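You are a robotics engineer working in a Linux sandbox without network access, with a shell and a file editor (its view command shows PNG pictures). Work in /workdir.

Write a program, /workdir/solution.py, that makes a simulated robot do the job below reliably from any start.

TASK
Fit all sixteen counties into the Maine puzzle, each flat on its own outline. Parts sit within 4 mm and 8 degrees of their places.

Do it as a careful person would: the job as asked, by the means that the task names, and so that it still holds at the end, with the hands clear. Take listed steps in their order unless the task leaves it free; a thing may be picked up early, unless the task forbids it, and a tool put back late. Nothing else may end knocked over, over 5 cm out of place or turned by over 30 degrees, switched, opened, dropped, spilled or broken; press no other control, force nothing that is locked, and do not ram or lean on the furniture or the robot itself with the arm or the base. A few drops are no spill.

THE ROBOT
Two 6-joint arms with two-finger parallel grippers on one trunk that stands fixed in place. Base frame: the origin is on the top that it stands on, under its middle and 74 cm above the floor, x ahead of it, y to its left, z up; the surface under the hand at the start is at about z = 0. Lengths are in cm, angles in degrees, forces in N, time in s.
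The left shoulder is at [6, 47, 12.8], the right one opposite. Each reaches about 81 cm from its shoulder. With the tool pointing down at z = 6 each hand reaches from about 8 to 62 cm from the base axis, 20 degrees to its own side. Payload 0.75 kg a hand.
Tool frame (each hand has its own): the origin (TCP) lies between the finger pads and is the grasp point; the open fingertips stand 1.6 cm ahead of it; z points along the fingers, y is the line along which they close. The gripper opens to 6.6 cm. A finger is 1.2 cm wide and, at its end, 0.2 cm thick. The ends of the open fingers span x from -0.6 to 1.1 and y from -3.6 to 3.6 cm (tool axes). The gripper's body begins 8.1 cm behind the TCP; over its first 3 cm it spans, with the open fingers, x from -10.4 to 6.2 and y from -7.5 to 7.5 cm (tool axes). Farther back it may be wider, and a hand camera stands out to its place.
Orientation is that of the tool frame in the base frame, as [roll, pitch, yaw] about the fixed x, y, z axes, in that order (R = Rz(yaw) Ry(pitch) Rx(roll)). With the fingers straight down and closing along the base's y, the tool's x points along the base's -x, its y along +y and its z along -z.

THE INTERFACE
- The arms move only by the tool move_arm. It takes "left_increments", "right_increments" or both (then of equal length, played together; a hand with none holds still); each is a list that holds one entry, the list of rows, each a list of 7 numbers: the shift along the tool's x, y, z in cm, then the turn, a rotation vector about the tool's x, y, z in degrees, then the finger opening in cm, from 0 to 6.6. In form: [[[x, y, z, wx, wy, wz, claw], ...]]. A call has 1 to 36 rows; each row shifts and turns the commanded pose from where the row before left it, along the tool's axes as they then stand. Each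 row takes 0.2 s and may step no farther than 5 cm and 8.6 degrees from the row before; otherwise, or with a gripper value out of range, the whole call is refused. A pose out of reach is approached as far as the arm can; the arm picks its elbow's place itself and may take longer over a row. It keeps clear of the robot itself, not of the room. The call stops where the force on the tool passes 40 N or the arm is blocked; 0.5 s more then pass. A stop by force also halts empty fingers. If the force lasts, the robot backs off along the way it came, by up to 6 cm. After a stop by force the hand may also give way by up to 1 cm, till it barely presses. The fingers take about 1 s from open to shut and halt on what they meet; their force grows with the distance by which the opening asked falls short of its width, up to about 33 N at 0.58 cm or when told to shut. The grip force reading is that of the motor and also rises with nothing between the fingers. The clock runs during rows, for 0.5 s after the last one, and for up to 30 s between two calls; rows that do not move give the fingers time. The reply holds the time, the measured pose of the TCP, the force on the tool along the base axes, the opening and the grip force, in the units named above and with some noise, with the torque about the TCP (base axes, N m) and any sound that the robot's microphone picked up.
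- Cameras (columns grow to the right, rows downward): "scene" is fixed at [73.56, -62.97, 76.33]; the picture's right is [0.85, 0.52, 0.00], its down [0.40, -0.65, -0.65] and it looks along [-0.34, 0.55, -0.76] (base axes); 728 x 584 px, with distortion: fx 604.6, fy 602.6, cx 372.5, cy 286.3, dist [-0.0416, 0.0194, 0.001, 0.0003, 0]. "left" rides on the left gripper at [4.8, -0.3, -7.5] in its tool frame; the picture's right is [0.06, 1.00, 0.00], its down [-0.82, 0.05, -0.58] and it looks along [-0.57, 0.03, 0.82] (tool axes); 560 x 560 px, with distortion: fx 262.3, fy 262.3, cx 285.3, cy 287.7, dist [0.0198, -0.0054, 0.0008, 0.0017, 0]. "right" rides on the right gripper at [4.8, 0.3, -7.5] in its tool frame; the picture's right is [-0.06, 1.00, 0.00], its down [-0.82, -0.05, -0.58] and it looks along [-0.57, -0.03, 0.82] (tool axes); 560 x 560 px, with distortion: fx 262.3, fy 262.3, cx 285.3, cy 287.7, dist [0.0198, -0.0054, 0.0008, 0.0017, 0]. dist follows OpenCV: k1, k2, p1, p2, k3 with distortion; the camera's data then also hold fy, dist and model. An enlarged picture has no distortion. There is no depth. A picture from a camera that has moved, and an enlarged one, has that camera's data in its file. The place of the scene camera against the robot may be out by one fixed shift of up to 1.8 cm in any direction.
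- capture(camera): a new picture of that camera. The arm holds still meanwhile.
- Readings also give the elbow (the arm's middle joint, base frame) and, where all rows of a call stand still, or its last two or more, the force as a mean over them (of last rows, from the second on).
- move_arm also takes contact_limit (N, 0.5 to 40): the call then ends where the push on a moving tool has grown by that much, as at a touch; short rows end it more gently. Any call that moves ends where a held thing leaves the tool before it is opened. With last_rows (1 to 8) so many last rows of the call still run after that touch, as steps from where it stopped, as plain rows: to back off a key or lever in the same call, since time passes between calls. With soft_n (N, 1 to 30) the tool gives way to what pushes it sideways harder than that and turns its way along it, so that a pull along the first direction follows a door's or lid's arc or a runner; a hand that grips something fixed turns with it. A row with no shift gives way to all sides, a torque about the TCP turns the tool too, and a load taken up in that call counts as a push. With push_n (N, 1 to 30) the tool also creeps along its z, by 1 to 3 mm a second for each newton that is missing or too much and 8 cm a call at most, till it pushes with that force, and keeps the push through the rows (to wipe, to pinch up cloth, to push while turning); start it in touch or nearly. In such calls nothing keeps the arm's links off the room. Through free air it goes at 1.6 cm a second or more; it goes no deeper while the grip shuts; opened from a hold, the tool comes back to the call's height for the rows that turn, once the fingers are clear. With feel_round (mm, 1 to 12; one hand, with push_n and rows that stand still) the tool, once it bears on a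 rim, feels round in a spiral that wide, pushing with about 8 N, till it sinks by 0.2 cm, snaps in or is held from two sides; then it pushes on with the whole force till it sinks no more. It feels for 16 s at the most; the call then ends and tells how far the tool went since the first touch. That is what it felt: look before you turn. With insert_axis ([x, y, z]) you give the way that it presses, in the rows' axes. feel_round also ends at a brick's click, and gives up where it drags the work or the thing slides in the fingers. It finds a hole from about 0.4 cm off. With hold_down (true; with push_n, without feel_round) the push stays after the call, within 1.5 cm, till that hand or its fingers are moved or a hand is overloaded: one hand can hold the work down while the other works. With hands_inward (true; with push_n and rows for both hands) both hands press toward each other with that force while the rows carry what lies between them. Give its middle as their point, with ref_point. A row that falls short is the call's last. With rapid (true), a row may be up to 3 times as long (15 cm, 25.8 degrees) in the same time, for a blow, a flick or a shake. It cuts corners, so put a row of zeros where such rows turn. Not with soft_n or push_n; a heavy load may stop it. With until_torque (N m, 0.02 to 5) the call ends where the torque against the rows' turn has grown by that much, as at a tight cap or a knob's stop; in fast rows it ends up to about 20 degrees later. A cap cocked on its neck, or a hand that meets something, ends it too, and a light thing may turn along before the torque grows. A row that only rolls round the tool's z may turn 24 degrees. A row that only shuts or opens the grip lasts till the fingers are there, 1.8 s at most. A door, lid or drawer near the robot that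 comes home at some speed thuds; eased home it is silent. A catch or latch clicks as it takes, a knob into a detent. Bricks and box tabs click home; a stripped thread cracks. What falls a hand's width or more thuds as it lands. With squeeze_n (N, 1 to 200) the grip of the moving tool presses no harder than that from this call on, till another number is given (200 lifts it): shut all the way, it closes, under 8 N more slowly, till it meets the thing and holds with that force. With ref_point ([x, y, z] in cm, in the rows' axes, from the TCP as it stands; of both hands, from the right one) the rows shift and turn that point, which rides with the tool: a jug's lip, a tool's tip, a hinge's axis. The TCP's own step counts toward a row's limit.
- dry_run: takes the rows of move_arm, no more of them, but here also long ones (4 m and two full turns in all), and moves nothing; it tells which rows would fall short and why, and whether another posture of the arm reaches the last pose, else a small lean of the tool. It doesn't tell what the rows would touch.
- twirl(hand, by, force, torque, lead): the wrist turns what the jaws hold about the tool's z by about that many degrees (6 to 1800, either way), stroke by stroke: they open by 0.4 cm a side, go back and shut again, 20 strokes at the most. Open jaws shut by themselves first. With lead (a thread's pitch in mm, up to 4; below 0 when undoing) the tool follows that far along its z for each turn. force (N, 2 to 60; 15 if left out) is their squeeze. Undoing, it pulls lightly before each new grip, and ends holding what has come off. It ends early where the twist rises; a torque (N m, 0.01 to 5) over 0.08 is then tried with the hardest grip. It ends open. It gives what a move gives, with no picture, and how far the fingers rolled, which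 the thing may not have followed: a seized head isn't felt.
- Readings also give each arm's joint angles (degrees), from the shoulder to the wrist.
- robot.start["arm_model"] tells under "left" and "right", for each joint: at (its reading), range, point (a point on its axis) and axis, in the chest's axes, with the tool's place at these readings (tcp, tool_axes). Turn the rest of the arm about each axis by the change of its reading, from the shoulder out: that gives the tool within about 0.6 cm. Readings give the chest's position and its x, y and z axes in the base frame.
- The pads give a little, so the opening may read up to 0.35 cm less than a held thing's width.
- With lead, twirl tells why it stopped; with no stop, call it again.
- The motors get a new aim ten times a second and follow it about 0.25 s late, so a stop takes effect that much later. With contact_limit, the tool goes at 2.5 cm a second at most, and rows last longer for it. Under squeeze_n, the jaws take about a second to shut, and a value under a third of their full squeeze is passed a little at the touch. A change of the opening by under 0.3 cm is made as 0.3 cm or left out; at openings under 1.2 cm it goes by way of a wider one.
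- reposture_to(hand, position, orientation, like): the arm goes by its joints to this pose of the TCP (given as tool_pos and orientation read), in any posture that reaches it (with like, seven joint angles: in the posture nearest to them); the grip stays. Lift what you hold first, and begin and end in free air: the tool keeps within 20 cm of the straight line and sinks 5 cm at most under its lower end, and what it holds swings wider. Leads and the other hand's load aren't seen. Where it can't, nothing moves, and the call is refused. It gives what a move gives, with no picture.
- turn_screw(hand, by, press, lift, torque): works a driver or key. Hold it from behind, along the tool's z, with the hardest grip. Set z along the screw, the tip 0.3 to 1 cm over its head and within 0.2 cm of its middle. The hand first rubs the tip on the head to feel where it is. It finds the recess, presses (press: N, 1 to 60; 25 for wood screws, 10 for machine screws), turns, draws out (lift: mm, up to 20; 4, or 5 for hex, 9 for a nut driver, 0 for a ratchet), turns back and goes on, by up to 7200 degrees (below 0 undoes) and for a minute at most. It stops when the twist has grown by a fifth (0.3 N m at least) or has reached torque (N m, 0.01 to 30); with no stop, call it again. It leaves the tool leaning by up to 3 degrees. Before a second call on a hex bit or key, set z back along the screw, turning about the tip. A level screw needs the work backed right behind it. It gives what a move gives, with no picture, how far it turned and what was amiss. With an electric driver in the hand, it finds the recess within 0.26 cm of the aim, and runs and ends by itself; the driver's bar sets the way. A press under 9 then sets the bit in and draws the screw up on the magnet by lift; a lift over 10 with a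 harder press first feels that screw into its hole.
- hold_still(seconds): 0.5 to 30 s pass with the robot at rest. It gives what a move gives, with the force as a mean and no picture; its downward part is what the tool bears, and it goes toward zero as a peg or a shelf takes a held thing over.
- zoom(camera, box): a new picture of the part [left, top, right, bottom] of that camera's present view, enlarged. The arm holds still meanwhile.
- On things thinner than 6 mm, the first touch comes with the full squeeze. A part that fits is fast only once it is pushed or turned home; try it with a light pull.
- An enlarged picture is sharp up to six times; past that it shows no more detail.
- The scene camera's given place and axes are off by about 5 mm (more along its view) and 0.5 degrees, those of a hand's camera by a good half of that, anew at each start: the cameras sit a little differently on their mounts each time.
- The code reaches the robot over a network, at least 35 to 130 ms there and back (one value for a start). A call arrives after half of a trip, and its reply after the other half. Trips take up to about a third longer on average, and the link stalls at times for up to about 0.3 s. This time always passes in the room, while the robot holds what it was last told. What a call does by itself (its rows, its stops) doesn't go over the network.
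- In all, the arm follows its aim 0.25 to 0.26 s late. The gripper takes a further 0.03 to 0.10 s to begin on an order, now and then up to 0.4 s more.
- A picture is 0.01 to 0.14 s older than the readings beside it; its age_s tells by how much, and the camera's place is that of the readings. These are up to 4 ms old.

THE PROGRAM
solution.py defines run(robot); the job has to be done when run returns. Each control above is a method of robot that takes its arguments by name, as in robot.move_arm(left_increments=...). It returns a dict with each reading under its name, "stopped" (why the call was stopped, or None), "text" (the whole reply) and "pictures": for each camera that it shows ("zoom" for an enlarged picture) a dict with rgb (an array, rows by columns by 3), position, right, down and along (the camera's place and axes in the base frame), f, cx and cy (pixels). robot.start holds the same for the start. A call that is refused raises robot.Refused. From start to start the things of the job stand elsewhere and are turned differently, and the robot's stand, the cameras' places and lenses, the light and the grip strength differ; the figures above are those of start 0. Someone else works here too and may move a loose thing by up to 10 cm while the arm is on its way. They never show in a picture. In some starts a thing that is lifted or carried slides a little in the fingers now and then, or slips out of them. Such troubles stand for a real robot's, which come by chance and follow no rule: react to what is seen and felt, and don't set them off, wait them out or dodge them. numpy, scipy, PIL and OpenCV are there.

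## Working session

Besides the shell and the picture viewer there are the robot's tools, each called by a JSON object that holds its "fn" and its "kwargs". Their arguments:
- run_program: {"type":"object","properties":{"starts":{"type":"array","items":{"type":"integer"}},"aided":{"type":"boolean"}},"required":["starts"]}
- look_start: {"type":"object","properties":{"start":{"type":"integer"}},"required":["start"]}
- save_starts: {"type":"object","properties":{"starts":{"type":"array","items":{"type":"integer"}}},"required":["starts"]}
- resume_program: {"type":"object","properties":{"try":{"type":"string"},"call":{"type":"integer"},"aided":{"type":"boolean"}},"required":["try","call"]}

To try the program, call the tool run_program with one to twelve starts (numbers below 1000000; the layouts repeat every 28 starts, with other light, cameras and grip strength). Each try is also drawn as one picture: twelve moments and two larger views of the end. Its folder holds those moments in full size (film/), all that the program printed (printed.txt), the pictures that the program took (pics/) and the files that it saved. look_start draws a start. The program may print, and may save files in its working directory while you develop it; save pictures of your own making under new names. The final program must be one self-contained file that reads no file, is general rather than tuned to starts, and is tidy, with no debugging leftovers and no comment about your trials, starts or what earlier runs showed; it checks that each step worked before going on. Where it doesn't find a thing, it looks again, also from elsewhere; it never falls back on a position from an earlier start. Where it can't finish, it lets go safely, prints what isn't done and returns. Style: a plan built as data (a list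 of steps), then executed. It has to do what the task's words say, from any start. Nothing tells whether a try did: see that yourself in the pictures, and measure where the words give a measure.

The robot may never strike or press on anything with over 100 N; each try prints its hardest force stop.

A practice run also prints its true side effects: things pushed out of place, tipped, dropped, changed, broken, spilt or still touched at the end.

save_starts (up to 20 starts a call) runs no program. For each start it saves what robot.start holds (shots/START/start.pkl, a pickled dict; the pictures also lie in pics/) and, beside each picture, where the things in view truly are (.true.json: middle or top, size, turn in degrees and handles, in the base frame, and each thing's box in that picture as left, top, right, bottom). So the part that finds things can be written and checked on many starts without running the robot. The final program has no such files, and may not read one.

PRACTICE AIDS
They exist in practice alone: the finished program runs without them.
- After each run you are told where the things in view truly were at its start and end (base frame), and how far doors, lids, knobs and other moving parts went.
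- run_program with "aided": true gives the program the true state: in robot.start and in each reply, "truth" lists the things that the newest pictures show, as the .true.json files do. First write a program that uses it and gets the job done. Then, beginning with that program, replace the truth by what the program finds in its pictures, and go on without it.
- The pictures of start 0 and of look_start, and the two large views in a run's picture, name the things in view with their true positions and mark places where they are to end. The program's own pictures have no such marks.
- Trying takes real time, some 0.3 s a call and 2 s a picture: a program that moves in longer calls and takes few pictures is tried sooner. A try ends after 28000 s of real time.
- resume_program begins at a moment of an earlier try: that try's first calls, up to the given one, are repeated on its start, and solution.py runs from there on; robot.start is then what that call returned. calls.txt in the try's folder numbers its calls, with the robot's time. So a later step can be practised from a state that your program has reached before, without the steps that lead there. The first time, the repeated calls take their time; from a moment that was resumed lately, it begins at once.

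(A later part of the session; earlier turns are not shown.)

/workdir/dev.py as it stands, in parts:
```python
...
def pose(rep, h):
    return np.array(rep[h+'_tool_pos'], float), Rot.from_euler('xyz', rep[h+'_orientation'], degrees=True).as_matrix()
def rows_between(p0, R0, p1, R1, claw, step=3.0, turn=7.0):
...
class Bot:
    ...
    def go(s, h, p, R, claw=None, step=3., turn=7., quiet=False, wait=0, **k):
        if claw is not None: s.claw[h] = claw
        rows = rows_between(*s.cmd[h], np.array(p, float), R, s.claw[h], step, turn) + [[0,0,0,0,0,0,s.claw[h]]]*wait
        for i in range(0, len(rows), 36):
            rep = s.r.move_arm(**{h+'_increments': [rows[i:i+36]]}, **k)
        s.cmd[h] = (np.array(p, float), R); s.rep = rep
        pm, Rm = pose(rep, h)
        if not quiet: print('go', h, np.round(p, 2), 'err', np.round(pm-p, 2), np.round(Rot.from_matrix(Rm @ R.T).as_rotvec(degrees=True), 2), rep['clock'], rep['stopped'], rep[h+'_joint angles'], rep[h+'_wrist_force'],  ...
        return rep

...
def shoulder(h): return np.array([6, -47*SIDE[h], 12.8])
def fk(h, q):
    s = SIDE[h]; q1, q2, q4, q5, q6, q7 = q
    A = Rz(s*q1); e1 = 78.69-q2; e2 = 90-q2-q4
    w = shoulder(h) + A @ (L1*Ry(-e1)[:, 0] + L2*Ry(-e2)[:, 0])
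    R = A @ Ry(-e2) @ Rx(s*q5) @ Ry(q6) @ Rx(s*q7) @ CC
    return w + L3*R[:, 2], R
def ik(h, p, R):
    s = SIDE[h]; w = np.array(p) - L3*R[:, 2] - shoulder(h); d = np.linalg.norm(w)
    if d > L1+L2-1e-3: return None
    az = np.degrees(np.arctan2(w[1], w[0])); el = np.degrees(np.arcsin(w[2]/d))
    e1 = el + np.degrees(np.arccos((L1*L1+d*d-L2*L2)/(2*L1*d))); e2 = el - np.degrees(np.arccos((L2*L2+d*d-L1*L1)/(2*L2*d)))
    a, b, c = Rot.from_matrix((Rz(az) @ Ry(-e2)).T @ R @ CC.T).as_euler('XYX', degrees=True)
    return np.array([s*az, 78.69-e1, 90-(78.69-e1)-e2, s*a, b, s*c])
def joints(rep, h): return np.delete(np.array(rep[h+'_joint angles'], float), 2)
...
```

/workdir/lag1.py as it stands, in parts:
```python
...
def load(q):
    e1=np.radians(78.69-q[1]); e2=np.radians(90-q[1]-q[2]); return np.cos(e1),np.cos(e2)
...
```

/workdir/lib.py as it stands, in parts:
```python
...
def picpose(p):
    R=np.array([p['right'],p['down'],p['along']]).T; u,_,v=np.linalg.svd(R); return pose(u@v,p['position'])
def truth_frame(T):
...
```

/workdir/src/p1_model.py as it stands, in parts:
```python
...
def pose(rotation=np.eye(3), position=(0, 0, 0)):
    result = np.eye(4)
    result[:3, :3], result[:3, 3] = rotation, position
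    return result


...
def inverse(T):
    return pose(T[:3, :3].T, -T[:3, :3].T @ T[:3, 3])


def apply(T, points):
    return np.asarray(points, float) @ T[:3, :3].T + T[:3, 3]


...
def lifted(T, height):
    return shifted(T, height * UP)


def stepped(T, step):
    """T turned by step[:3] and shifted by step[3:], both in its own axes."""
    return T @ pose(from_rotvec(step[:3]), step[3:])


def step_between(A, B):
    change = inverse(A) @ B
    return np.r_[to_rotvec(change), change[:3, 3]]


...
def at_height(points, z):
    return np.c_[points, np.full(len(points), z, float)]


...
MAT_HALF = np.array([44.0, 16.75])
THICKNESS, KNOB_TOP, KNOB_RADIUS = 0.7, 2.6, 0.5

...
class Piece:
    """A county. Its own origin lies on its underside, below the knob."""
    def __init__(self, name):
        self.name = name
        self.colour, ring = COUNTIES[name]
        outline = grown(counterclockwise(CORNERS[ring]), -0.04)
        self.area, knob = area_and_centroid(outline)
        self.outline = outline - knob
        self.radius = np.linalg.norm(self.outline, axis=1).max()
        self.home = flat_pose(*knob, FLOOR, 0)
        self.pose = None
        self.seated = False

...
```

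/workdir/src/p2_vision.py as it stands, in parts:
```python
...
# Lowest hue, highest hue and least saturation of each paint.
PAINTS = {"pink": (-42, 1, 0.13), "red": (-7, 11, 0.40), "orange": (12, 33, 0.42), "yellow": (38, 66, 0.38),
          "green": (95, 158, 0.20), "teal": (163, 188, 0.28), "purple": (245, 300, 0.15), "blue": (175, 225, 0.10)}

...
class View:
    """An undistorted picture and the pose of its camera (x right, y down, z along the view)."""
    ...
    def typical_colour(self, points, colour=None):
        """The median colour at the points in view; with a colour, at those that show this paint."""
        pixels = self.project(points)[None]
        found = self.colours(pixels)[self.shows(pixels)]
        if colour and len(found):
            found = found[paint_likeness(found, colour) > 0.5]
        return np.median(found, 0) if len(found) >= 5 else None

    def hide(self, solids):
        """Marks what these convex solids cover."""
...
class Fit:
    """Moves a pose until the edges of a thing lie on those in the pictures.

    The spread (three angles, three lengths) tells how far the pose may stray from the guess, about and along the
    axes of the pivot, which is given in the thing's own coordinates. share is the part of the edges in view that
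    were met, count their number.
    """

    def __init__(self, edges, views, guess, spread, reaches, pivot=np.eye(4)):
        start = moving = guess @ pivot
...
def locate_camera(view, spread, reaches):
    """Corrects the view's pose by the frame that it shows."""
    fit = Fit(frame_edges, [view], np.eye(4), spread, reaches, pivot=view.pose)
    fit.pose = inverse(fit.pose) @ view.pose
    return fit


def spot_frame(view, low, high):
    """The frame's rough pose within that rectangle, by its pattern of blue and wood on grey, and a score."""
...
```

View /workdir/view/a.png

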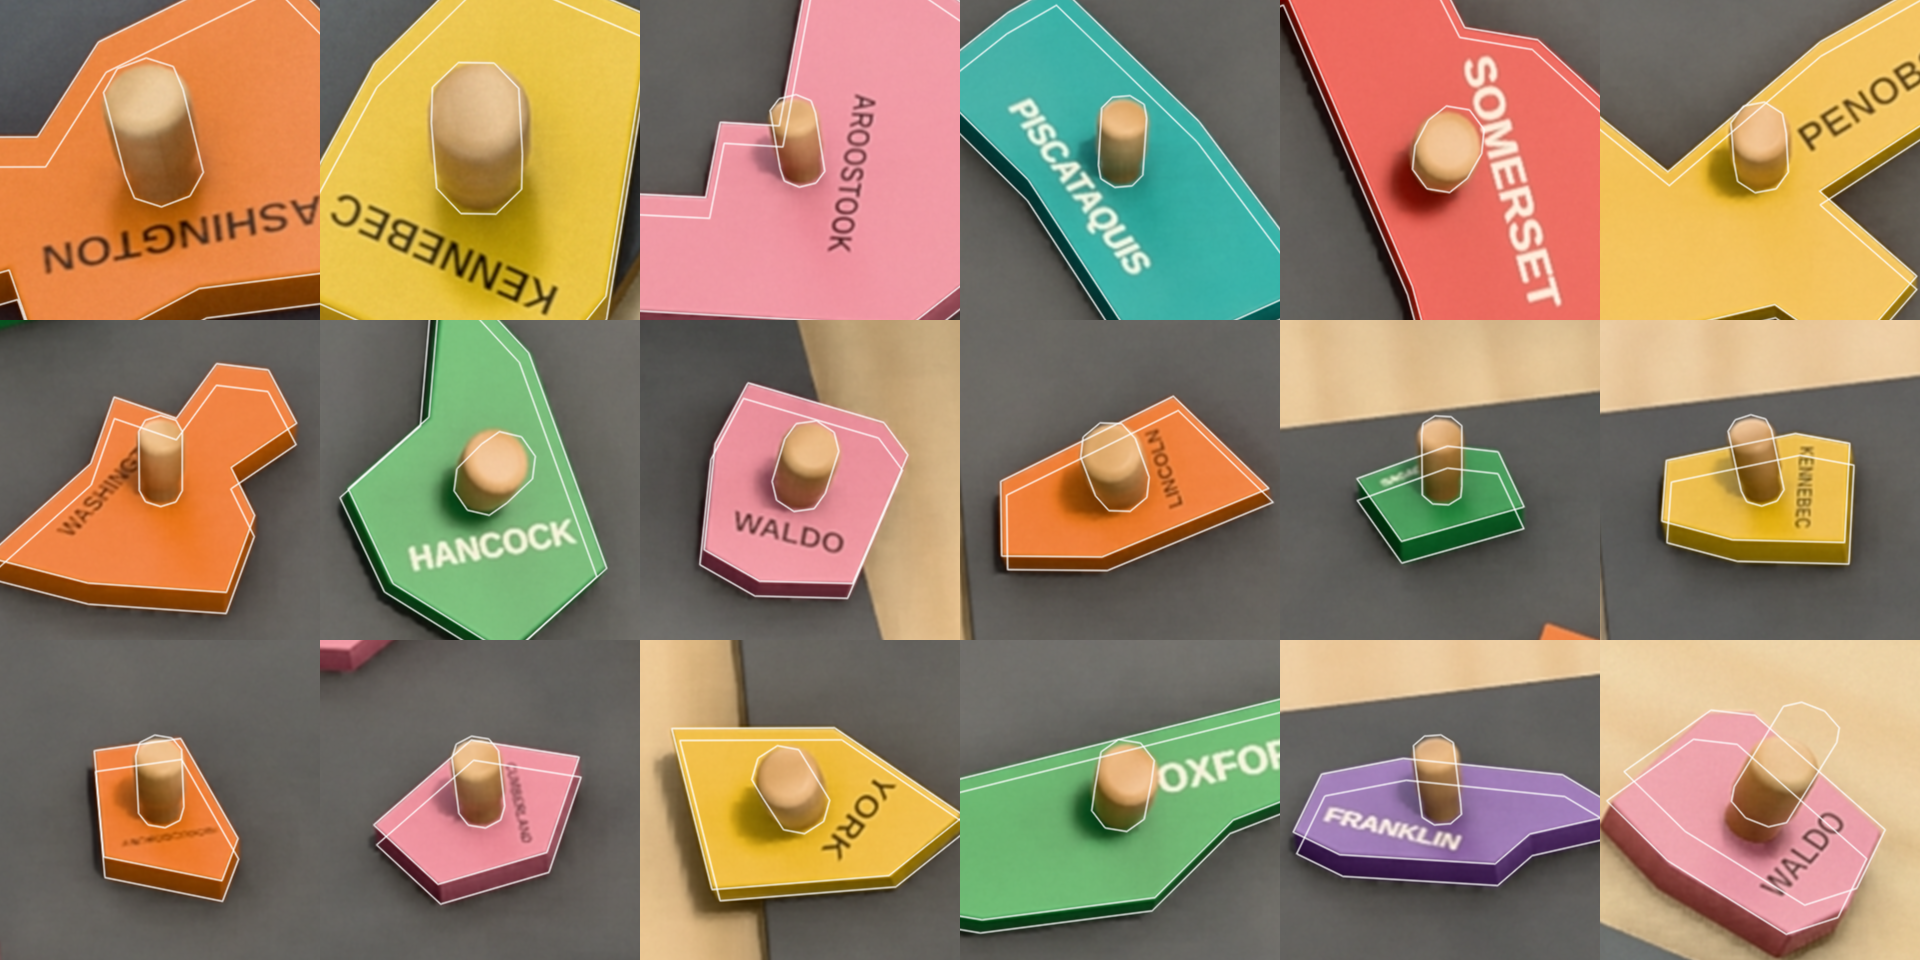

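```bash
cd /workdir && sed -i 's/THICKNESS, KNOB_TOP, KNOB_RADIUS = 0.7, 2.6, 0.5/THICKNESS, KNOB_TOP, KNOB_RADIUS = 0.72, 2.6, 0.55/; s/CORNERS\[ring\]), -0.04)/CORNERS[ring]), -0.045)/' src/p1_model.py && sed -i 's/"pink": (-42, 1, 0.13), "red": (-7, 11, 0.40)/"pink": (-42, 12, 0.13), "red": (-9, 13, 0.40)/; s/"green": (95, 158, 0.20), "teal": (163, 188, 0.28), "purple": (245, 300, 0.15)/"green": (90, 158, 0.20), "teal": (155, 188, 0.28), "purple": (245, 315, 0.15)/' src/p2_vision.py && python t4.py | grep -i -E "waldo|cumber|none" ; cat > t6.py <<'EOF'
from lib import *
import dev
d=[];out=[]
for s in range(28):
    T={t['name']:t for t in json.load(open(f'shots/{s}/pics/000_scene.true.json'))['things']}
    for n,t in T.items():
        if 'piece' in n:
            c=np.array(t['centre'][:2]); r=np.hypot(c[0]-6,abs(c[1])-47); d.append((round(r,1),s,n,c))
d.sort(key=lambda x:x[0]); print(d[:6]); print(d[-4:])
# sag regression
for run in ('006_start12','006_start4'):
    log,T=pickle.load(open(f'runs/{run}/log.pkl','rb'))
    for h in ('left','right'):
        L=[l for l in log if l['h']==h]; q=np.array([dev.ik(h,*dev.pose(l['rep'],h)) for l in L]); qc=np.array([dev.ik(h,*l['cmd']) for l in L])
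        sg=np.sign(np.diff(np.vstack([q[:1],q]),axis=0)); e=qc-q
        reach=np.array([np.linalg.norm((dev.fk(h,x)[0]-10*dev.fk(h,x)[1][:,2]-dev.shoulder(h))[:2]) for x in q])/50
        for j in range(6):
            A=np.c_[np.ones(len(q)),reach,sg[:,j]][1:]; x=np.linalg.lstsq(A,e[1:,j],rcond=None)[0]; print(run,h,j,x.round(2),(A@x-e[1:,j]).std().round(2),end=' |' if j%3<2 else '\n')
g=pickle.load(open('runs/006_start4/grip.pkl','rb')); print(type(g),len(g),type(g[0]), g[0].keys() if isinstance(g[0],dict) else [type(x) for x in g[0]])
EOF
python t6.py; ls runs runs/007*/ | head -40
```

```text
Waldo          129 1.00 [0.13 0.15 0.26 0.11 0.19 0.15] 0 0.1
Cumberland     128 1.00 [-0.2   0.32 -0.06 -0.12 -0.09  0.15] 0 0.1
Waldo          111 0.85 [ 0.05  0.05  0.15  0.05 -0.03  0.08] 0 0.1
Cumberland     135 0.97 [ 0.2   0.12 -0.28 -0.09  0.04 -0.03] 0 0.1
Waldo          142 0.99 [-0.88  0.09  0.03 -0.06  0.05 -0.09] 0 0.1
Cumberland     138 0.88 [-0.35 -0.56 -0.21  0.04 -0.09  0.29] 0 0.1
Waldo          116 0.99 [-0.56 -0.44  0.29 -0.16 -0.2   0.47] 0 0.1
Cumberland     123 0.99 [-0.21 -0.01 -0.09  0.05 -0.23  0.18] 0 0.1
[(np.float64(13.8), 4, 'waldo piece', array([18.9, 42.1])), (np.float64(14.8), 26, 'waldo piece', array([14.6, 34.9])), (np.float64(15.7), 13, 'hancock piece', array([19.7, 39.3])), (np.float64(16.3), 25, 'waldo piece', array([19.7, 38.1])), (np.float64(16.6), 18, 'waldo piece', array([22.1, 43.1])), (np.float64(16.7), 8, 'washington piece', array([ 18.1, -35.5]))]
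[(np.float64(67.3), 27, 'cumberland piece', array([ 62.5, -10.4])), (np.float64(68.7), 9, 'androscoggin piece', array([63.7, -9.7])), (np.float64(68.7), 11, 'androscoggin piece', array([ 63.9, -10. ])), (np.float64(68.8), 22, 'androscoggin piece', array([62.6, -7.9]))]
006_start12 left 0 [-0.07 -0.04  0.15] 0.22 |006_start12 left 1 [ 2.12 -2.01  0.4 ] 0.52 |006_start12 left 2 [-0.7   0.65 -0.07] 0.57
006_start12 left 3 [ 1.8  -1.52 -0.25] 0.37 |006_start12 left 4 [ 0.81 -0.62  0.03] 0.35 |006_start12 left 5 [-1.46  1.23  0.45] 0.48
006_start12 right 0 [-0.13  0.06  0.25] 0.1 |006_start12 right 1 [ 3.43 -3.9   0.47] 0.36 |006_start12 right 2 [-3.26  4.01  0.15] 0.55
006_start12 right 3 [ 0.9  -0.48 -0.13] 0.22 |006_start12 right 4 [ 0.94 -1.56 -0.01] 0.23 |006_start12 right 5 [-1.33  1.1   0.3 ] 0.37
006_start4 left 0 [-0.1   0.09  0.14] 0.14 |006_start4 left 1 [ 3.23 -3.43  0.4 ] 0.46 |006_start4 left 2 [-1.98  2.59 -0.09] 0.39
006_start4 left 3 [-2.23  1.88 -0.21] 0.55 |006_start4 left 4 [ 1.46 -1.7  -0.05] 0.28 |006_start4 left 5 [ 2.61 -2.47  0.07] 0.58
006_start4 right 0 [-0.47  0.4   0.11] 0.16 |006_start4 right 1 [ 3.03 -3.23  0.7 ] 0.58 |006_start4 right 2 [-3.31  3.64  0.03] 0.61
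006_start4 right 3 [ 1.24 -0.97 -0.13] 0.18 |006_start4 right 4 [ 2.57 -2.89 -0.11] 0.36 |006_start4 right 5 [-1.42  1.21  0.25] 0.26
<class 'list'> 8 <class 'tuple'> [<class 'tuple'>, <class 'dict'>]
runs:
002_start1
004_start0
005_start0
005_start14
005_start20
005_start9
006_start12
006_start4
007_start12
007_start4
008_start4

runs/007_start12/:
calls.txt
film
film.png
log.pkl
pics
printed.txt
solution.py

runs/007_start4/:
calls.txt
film
film.png
log.pkl
pics
printed.txt
solution.py
```

```bash
cd /workdir && cat > src/p3_arm.py <<'EOF'


# -------------------------------------------------------------------------------------------------- arms

UPPER_ARM, FOREARM, HAND = 30.59, 30.0, 20.0
ELBOW_KINK = 11.31
WRIST_TO_TOOL = rot("y", 90)
POINTING_DOWN = rot("y", 180)
JOINT_LOW = np.array([-165, -98, ELBOW_KINK + 9, -160, 8, -166])
JOINT_HIGH = np.array([165, 66, 172, 160, 121, 166])
JOINT_JITTER = np.array([0.08, 0.10, 0.10, 0.05, 0.05, 0.08])
# How far off the model may be: joint zeros, the arm's foot (turn, shift), the camera on its mount (turn, shift).
MODEL_SPREAD = np.array([4.0] * 6 + [1.0] * 3 + [1.5] * 3 + [0.4] * 3 + [0.3] * 3)
WIDE_OPEN = 6.6


def box(x, y, z):
    return np.array(list(itertools.product(x, y, z)), float)


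def finger_solids(opening):
    solids = []
    for side in (-1, 1):
        inner = side * opening / 2
        solids.append(np.vstack([box((-0.55, 0.75), (inner, inner + side * 0.25), [1.75]),
                                 box((-2.3, 2.3), (inner, inner + side * 2.7), [-4.5]),
                                 box((-2.3, 2.3), (inner, inner + side * 2.7), [-8.0])]))
    return solids


BODY_SOLIDS = [box((-2.4, 2.4), (-7.5, 7.5), (-7.6, -11)), box((-4, 4), (-4.5, 4.5), (-8, -20)),
               np.vstack([box([4.0], (-1.3, 1.3), (-6.9, -10)), box([5.7], (-1.3, 1.3), [-6.8]),
                          box([6.9], (-1.3, 1.3), (-8.5, -10))]),
               np.vstack([box([-2], (-3, 3), (-9, -15)), box([-10.4], (-3, 3), (-10.5, -15)), box([-7], (-3, 3), [-8.1])])]


def picture_pose(picture):
    u, _, v = np.linalg.svd(np.array([picture["right"], picture["down"], picture["along"]]).T)
    return pose(u @ v, picture["position"])


class Camera:
    """Takes undistorted pictures of the whole view or of a part of it."""

    def __init__(self, robot, name):
        self.robot, self.name = robot, name
        picture = robot.start["pictures"][name]
        self.focal, self.centre = picture["f"], np.array([picture["cx"], picture["cy"]])
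        self.size = np.array(picture["rgb"].shape[1::-1])
        self.gains = np.ones(3)
        self.pose = picture_pose(picture)

    def pixels(self, points):
        local = apply(inverse(self.pose), points)
        return self.focal * local[..., :2] / np.maximum(local[..., 2:], 0.5) + self.centre

    def look(self, points=None, most=6.0):
        """A view of everything, or one enlarged up to most times that holds the points."""
        middle, half = self.size / 2, self.size / 2
        if points is not None:
            pixels = np.clip(self.pixels(points), 0, self.size)
            half = half * np.clip((1.1 * np.ptp(pixels, axis=0) / self.size).max(), 1 / most, 1)
            middle = np.clip((pixels.min(0) + pixels.max(0)) / 2, half, self.size - half)
        corners = [int(round(value)) for value in (*(middle - half), *(middle + half))]
        return View(self.robot.zoom(camera=self.name, box=corners)["pictures"]["zoom"], self.pose, self.gains)

    def balance(self, view, T=np.eye(4)):
        """Sets the colour gains so that the mat, which lies at T, comes out grey."""
        grey = view.typical_colour(apply(T, MAT_SPOTS))
        if grey is not None:
            change = np.clip(grey[1] * np.array([0.98, 1.0, 1.01]) / grey, 0.5, 2.0)
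            view.image *= np.float32(change)
            self.gains = self.gains * change


class Arm:
    """One arm: its kinematic model, corrected by what its camera sees, and moves that allow for friction."""

    def __init__(self, robot, hand):
        self.robot, self.hand = robot, hand
        self.side = 1 if hand == "right" else -1
        self.shoulder = np.array([6.0, -47.0 * self.side, 12.8])
        self.camera = Camera(robot, hand)
        self.mount = inverse(self.read_pose(robot.start)) @ self.camera.pose
        self.base = np.eye(4)
        self.errors = np.zeros(18)
        self.sightings = []
        self.order = WIDE_OPEN
        self.take(robot.start)
        self.aim = self.joints.copy()
        self.bias = np.zeros(6)

    # The model.

    def read_pose(self, reply):
        angles = reply[self.hand + "_orientation"]
        return pose(Rotation.from_euler("xyz", angles, degrees=True).as_matrix(), reply[self.hand + "_tool_pos"])

    def take(self, reply):
        self.joints = self.solve(self.read_pose(reply), nearest=True)
        self.width = reply[self.hand + "_width"]
        self.update_camera()

    def update_camera(self):
        self.camera.pose = self.camera_at(self.joints, self.errors)

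    def links(self, q):
        """The elbow, the wrist and the tool's pose in the robot's frame, by the uncorrected model."""
        waist = rot("z", self.side * q[0])
        forearm = waist @ rot("y", q[1] + q[2] - 90)
        elbow = self.shoulder + UPPER_ARM * (waist @ rot("y", q[1] + ELBOW_KINK - 90))[:, 0]
        wrist = elbow + FOREARM * forearm[:, 0]
        axes = forearm @ rot("x", self.side * q[3]) @ rot("y", q[4]) @ rot("x", self.side * q[5]) @ WRIST_TO_TOOL
        return elbow, wrist, pose(axes, wrist + HAND * axes[:, 2])

    def solve(self, T, nearest=False):
        wrist = T[:3, 3] - HAND * T[:3, 2] - self.shoulder
        span = np.linalg.norm(wrist)
        if not 2 < span < UPPER_ARM + FOREARM and not nearest:
            return None
        waist, rise = np.degrees([np.arctan2(wrist[1], wrist[0]), np.arcsin(wrist[2] / span)])
        upper, lower = (np.degrees(np.arccos(min(1.0, (a * a + span * span - b * b) / (2 * a * span))))
                        for a, b in ((UPPER_ARM, FOREARM), (FOREARM, UPPER_ARM)))
        m = (rot("z", waist) @ rot("y", lower - rise)).T @ T[:3, :3] @ WRIST_TO_TOOL.T
        twist, bend, roll = np.degrees([np.arctan2(m[1, 0], -m[2, 0]), np.arccos(np.clip(m[0, 0], -1, 1)),
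                                        np.arctan2(m[0, 1], m[0, 2])])
        return np.array([self.side * waist, 90 - ELBOW_KINK - rise - upper, ELBOW_KINK + upper + lower,
                         self.side * twist, bend, self.side * roll])

    def footing(self, errors):
        return stepped(self.base @ pose(position=self.shoulder), errors[6:12]) @ pose(position=-self.shoulder)

    def camera_at(self, q, errors):
        return stepped(self.footing(errors) @ self.links(q + errors[:6])[2] @ self.mount, errors[12:])

    def tool_at(self, q):
        return self.footing(self.errors) @ self.links(q + self.errors[:6])[2]

    @property
    def tool(self):
        return self.tool_at(self.joints)

    @property
    def root(self):
        return apply(self.footing(self.errors), self.shoulder)

    def joints_for(self, T, slack=0.0):
        """The joint readings at which the tool truly stands at T, or None if it cannot."""
        q = self.solve(inverse(self.footing(self.errors)) @ T)
        if q is not None:
            q = q - self.errors[:6]
            if np.all(q > JOINT_LOW - slack) and np.all(q < JOINT_HIGH + slack):
                return q
        return None

    def leaning(self, position, lean, roll, aside=0.0):
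        """A tool pose that points away from the shoulder by lean and is rolled about its own axis."""
        outward = np.asarray(position) - self.root
        heading = np.degrees(np.arctan2(outward[1], outward[0])) + aside
        return pose(rot("z", heading) @ rot("y", -lean) @ POINTING_DOWN @ rot("z", roll), position)

    def solids(self, margin=0.15):
        """Convex solids that hold the gripper and the arm."""
        elbow, wrist, _ = self.links(self.joints + self.errors[:6])
        foot = self.shoulder * [1, 1, 0]
        chain = apply(self.footing(self.errors), [foot, self.shoulder, elbow, wrist])
        pad = box((-1, 1), (-1, 1), (-1, 1))
        parts = [apply(self.tool, (solid[:, None] + margin * pad).reshape(-1, 3))
                 for solid in finger_solids(self.width) + BODY_SOLIDS]
        return parts + [np.vstack([a + 4.5 * pad, b + 4.5 * pad]) for a, b in zip(chain, chain[1:])]

    def learn(self, fit):
        """Adds a camera pose that was found on the frame, and fits the model to all of them."""
        spread = np.linalg.inv(fit.information + 1e-3 * np.eye(6)) + np.diag([0.03 ** 2] * 3 + [0.012 ** 2] * 3)
        self.sightings.append((self.joints.copy(), fit.pose, np.linalg.cholesky(np.linalg.inv(spread)).T))

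        def misses(errors):
            return np.concatenate([weight @ step_between(seen, self.camera_at(q, errors))
                                   for q, seen, weight in self.sightings] + [errors / MODEL_SPREAD])

        self.errors = least_squares(misses, self.errors, x_scale=MODEL_SPREAD).x
        self.update_camera()

    # Moves.

    def load(self, q):
        """How far out the weight hangs from the shoulder and from the elbow, in arm's lengths."""
        elbow, wrist, tool = self.links(q)
        weight = 0.35 * elbow + 0.65 * (wrist + 6 * tool[:3, 2])
        outward = rot("z", self.side * q[0])[:, 0]
        return (weight - self.shoulder) @ outward / 50, (weight - elbow) @ outward / 25

    def sag(self, q):
        shoulder, elbow = self.load(q)
        return np.array([0, -0.6 * shoulder, -0.3 * elbow, 0, 0, 0])

    def friction(self, q):
        return np.array([0.27, 0.25 + 0.7 * max(self.load(q)[0], 0.2), 0.42, 0.15, 0.12, 0.33])

    def send(self, aims, stride=3.5):
        """Takes the commanded joints through these values; returns why the arm stopped short, or None."""
        rows, before, last = [], self.links(self.aim)[2], self.aim
        for aim in aims:
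            for count in itertools.count(1):
                poses = [before] + [self.links(q)[2] for q in np.linspace(last, aim, count + 1)[1:]]
                steps = np.array([step_between(a, b) for a, b in zip(poses, poses[1:])])
                if (np.linalg.norm(steps[:, :3], axis=1).max() < 8.0
                        and np.linalg.norm(steps[:, 3:], axis=1).max() < stride):
                    break
            rows += [[*map(float, step[3:]), *map(float, step[:3]), self.order] for step in steps]
            before, last = poses[-1], aim
        rows.append([0.0] * 6 + [self.order])
        for first in range(0, len(rows), 36):
            reply = self.robot.move_arm(**{self.hand + "_increments": [rows[first:first + 36]]})
            self.take(reply)
            if reply["stopped"]:
                self.aim = self.joints.copy()
                return reply["stopped"]
        self.aim = last
        return None

    def drive(self, path, stride=3.5):
        """Takes the joints through these readings, leading each by its friction; one that stays is left slack."""
        start, aims, before = self.joints, [], self.joints
        for q in path:
            aims.append(q + self.sag(q) + self.bias + self.friction(q) * np.sign(q - before))
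            before = q
        stopped = self.send(aims, stride)
        if not stopped:
            lead, band = self.aim - self.joints - self.sag(self.joints), self.friction(self.joints)
            way = np.sign(path[-1] - (path[-2] if len(path) > 1 else start))
            sliding = (way * (self.joints - start) > 0.1) | (np.abs(self.joints - start) > 2)
            self.bias = np.where(sliding, lead - way * band, np.clip(self.bias, lead - band, lead + band))
        return stopped

    def reposture(self, q):
        """Goes to these joint readings by an absolute order, after which the commanded pose is known."""
        T = self.links(q)[2]
        angles = Rotation.from_matrix(T[:3, :3]).as_euler("xyz", degrees=True)
        self.take(self.robot.reposture_to(hand=self.hand, position=T[:3, 3].tolist(), orientation=angles.tolist(),
                                          like=np.insert(q, 2, 0).tolist()))
        self.aim, self.bias = q, np.zeros(6)

    def nudge(self, target, tolerance, held=np.eye(4)):
        """One step of what the tool holds toward the target, by the joints that bring it nearest.

        Each joint that has to move adds some jitter, so those that are not needed stay put.
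        """
        now = self.tool @ held
        wanted = step_between(now, target) / tolerance
        slopes = np.array([step_between(now, self.tool_at(self.joints + 0.01 * row) @ held) / 0.01
                           for row in np.eye(6)]).T / np.array(tolerance)[:, None]
        options = []
        for chosen in itertools.product((False, True), repeat=6):
            used = slopes * chosen
            change = np.linalg.solve(used.T @ used + 0.05 * np.eye(6), used.T @ wanted) * chosen
            cost = np.sum((used @ change - wanted) ** 2) + np.sum((used * JOINT_JITTER) ** 2) * 0.5
            options.append((cost if any(chosen) else np.inf, tuple(change)))
        return self.drive([self.joints + min(options)[1]])

    def settle(self, target, tolerance, held=np.eye(4), tries=8):
        """Nudges until each part of the error lies within the tolerance; tells whether it does."""
        for attempt in range(tries + 1):
            if np.all(np.abs(step_between(self.tool @ held, target)) < tolerance):
                return True
            if attempt == tries or self.nudge(target, tolerance, held):
                return False

    def grip(self, opening):
        self.order = opening
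        self.send([])
EOF
cat > src/p4_setup.py <<'EOF'


# ----------------------------------------------------------------------------------------------- the job

PARKED = np.array([62.0, -35.0, 125.0, 0.0, 75.0, 0.0])
# Where a hand looks at the frame from: place (x toward its own side), lean, roll, heading of the lean.
FRAME_VIEWS = [((2, 10, 15), 15, 0, 0), ((6, 6, 10), 20, 80, 25), ((-4, 9, 9), 25, 160, 0), ((2, -3, 9), 35, 150, -20),
               ((8, 0, 8), 5, -80, 0), ((3, 4, 8), 30, -155, 35), ((-3, 14, 7), 5, -30, 0), ((20, 6, 16), 15, 20, 0)]


class Job:
    def __init__(self, robot):
        self.robot = robot
        self.scene = Camera(robot, "scene")
        self.arms = [Arm(robot, "right"), Arm(robot, "left")]
        self.pieces = {name: Piece(name) for name in COUNTIES}

    def look(self, camera, points=None, most=6.0):
        view = camera.look(points, most)
        for arm in self.arms:
            view.hide(arm.solids()[:2] if camera is arm.camera else arm.solids(0.2))
        return view

    def park(self):
        for arm in self.arms:
            arm.reposture(PARKED)
        return True

    def find_frame(self):
        view = self.look(self.scene)
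        frame, score = spot_frame(view, (20, -25), (65, 25))
        self.scene.balance(view, frame)
        self.scene.pose = inverse(frame) @ self.scene.pose
        for arm in self.arms:
            arm.base = inverse(frame)
            arm.update_camera()
        view = self.look(self.scene, at_height(1.15 * FRAME, FRAME_TOP))
        fit = locate_camera(view, [2] * 6, (1.5, 0.8, 0.4, 0.2, 0.12, 0.1))
        self.scene.pose = fit.pose
        quarters = [self.look(self.scene, at_height(FRAME / 2 + corner / 2, FRAME_TOP)) for corner in FRAME]
        fit = Fit(frame_edges, quarters, np.eye(4), [2] * 6, (0.15, 0.1, 0.07), pivot=self.scene.pose)
        self.scene.pose = inverse(fit.pose) @ self.scene.pose
        return fit.share > 0.7

    def calibrate(self, arm):
        for (x, y, z), lean, roll, aside in FRAME_VIEWS:
            q = next((q for more in range(0, 40, 5) for q in
                      [arm.joints_for(arm.leaning((-arm.side * x, y, z), lean + more, arm.side * roll, arm.side * aside))]
                      if q is not None), None)
            if q is None:
                continue
            arm.drive([q], 4.5)
            view = self.look(arm.camera)
            if not arm.sightings:
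                arm.camera.balance(view)
            rough = len(arm.sightings) < 3
            fit = locate_camera(view, [4] * 3 + [2] * 3, (3, 2.2, 1.5, 1, 0.6, 0.35, 0.2, 0.12, 0.1)[0 if rough else 2:])
            print(arm.hand, fit.count, round(fit.share, 2), step_between(view.pose, fit.pose).round(2), arm.camera.gains.round(2))
            if fit.share > 0.7 and fit.count > 150:
                arm.learn(fit)
        arm.drive([PARKED], 4.5)
        return len(arm.sightings) >= 5
EOF
cat > rec.py <<'EOF'
"""Development recorder: logs replies and pictures."""
import pickle, numpy as np, cv2, os
class Rec:
    def __init__(s, robot):
        s._r = robot; s.start = robot.start; s.Refused = robot.Refused; s.n = 0; s.clock = 0; s.last = None
    def __getattr__(s, name):
        f = getattr(s._r, name)
        def call(**k):
            rep = f(**k); s.n += 1; s.last = rep
            if 'clock' in rep: s.clock = rep['clock']
            if rep.get('stopped'): print(f'[{s.n}] STOP', name, rep['stopped'])
            return rep
        return call
EOF
cat > solution.py <<'EOF'
import sys; sys.path.insert(0,'/workdir')
from lib import *
from rec import Rec
def run(robot):
    r=Rec(robot); job=Job(r); LOG=[]; PICS=[]
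    send=Arm.send
    def logged(self,aims,stride=3.5):
        q0=self.joints.copy(); a0=self.aim.copy(); out=send(self,aims,stride); LOG.append((self.hand,q0,a0,self.joints.copy(),self.aim.copy(),r.last['text'])); return out
    Arm.send=logged
    job.park()
    for a in job.arms: print(a.hand,(a.aim-a.joints).round(2))
    print(job.find_frame())
    for a in job.arms: job.calibrate(a); print(a.errors.round(2))
    for a in job.arms:
        for (x,y),lean,roll in (((0,8),0,20),((-3*a.side,-4),25,160),((-6*a.side,-10),38,-160)):
            T=a.leaning((x,y,4.6),lean,roll)
            while a.joints_for(T) is None: lean+=3; T=a.leaning((x,y,5),lean,roll)
            held=inverse(T)@pose(position=T[:3,3]-[0,0,2.3])
            a.order=1.6
            a.drive([a.joints_for(lifted(T,6))]); a.drive([a.joints_for(lifted(T,1.5))])
            goal=T@held; tol=np.array([.8,.8,.4,.025,.025,.1]); E=[]
            for dz in (0,0,0,0,0,0,0,-.2,-.4,-.6,-.6,-.6):
                g=lifted(goal,dz)
                if not np.all(np.abs(step_between(a.tool@held,g))<tol): a.nudge(g,tol,held)
                E.append(step_between(g,a.tool@held))
            E=np.array(E); print(a.hand,lean,'xy',(np.hypot(E[:,3],E[:,4])*10).round(1),'z',(E[:,5]*10).round(1),'rot',np.abs(E[:,:3]).max(1).round(1))
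            sv=job.scene.look(apply(a.tool,box((-12,8),(-9,9),(3,-18)))); hv=a.camera.look()
            sv2=job.scene.look(apply(a.tool,box((-3,3),(-3,3),(3,-5))))
            PICS.append((sv.__dict__,sv2.__dict__,hv.__dict__,a.tool,a.width))
            a.drive([a.joints_for(lifted(T,6))])
        a.drive([PARKED])
    for p in PICS:
        for d in p[:3]: d['image']=np.uint8(np.clip(d['image'],0,255))
    pickle.dump((LOG,PICS),open('log.pkl','wb'))
EOF
python -c "
from lib import *
import dev
class R: start=pickle.load(open('shots/0/start.pkl','rb'))
a=Arm(R,'left'); print(a.joints, a.mount, a.links(PARKED)[2]); print(a.solve(a.links(np.array([10,20,60,-30,40,150.]))[2]))
"
```

```text
[52.153 17.777 68.07   0.093 95.495 51.952] [[ 0.059 -0.816 -0.574  4.727]
 [ 0.998  0.05   0.032 -0.265]
 [ 0.002 -0.575  0.818 -7.492]
 [ 0.     0.     0.     1.   ]] [[-0.453  0.883  0.122 16.744]
 [ 0.853  0.469 -0.229 26.793]
 [-0.259  0.    -0.966 21.494]
 [ 0.     0.     0.     1.   ]]
[ 10.  20.  60. -30.  40. 150.]
```

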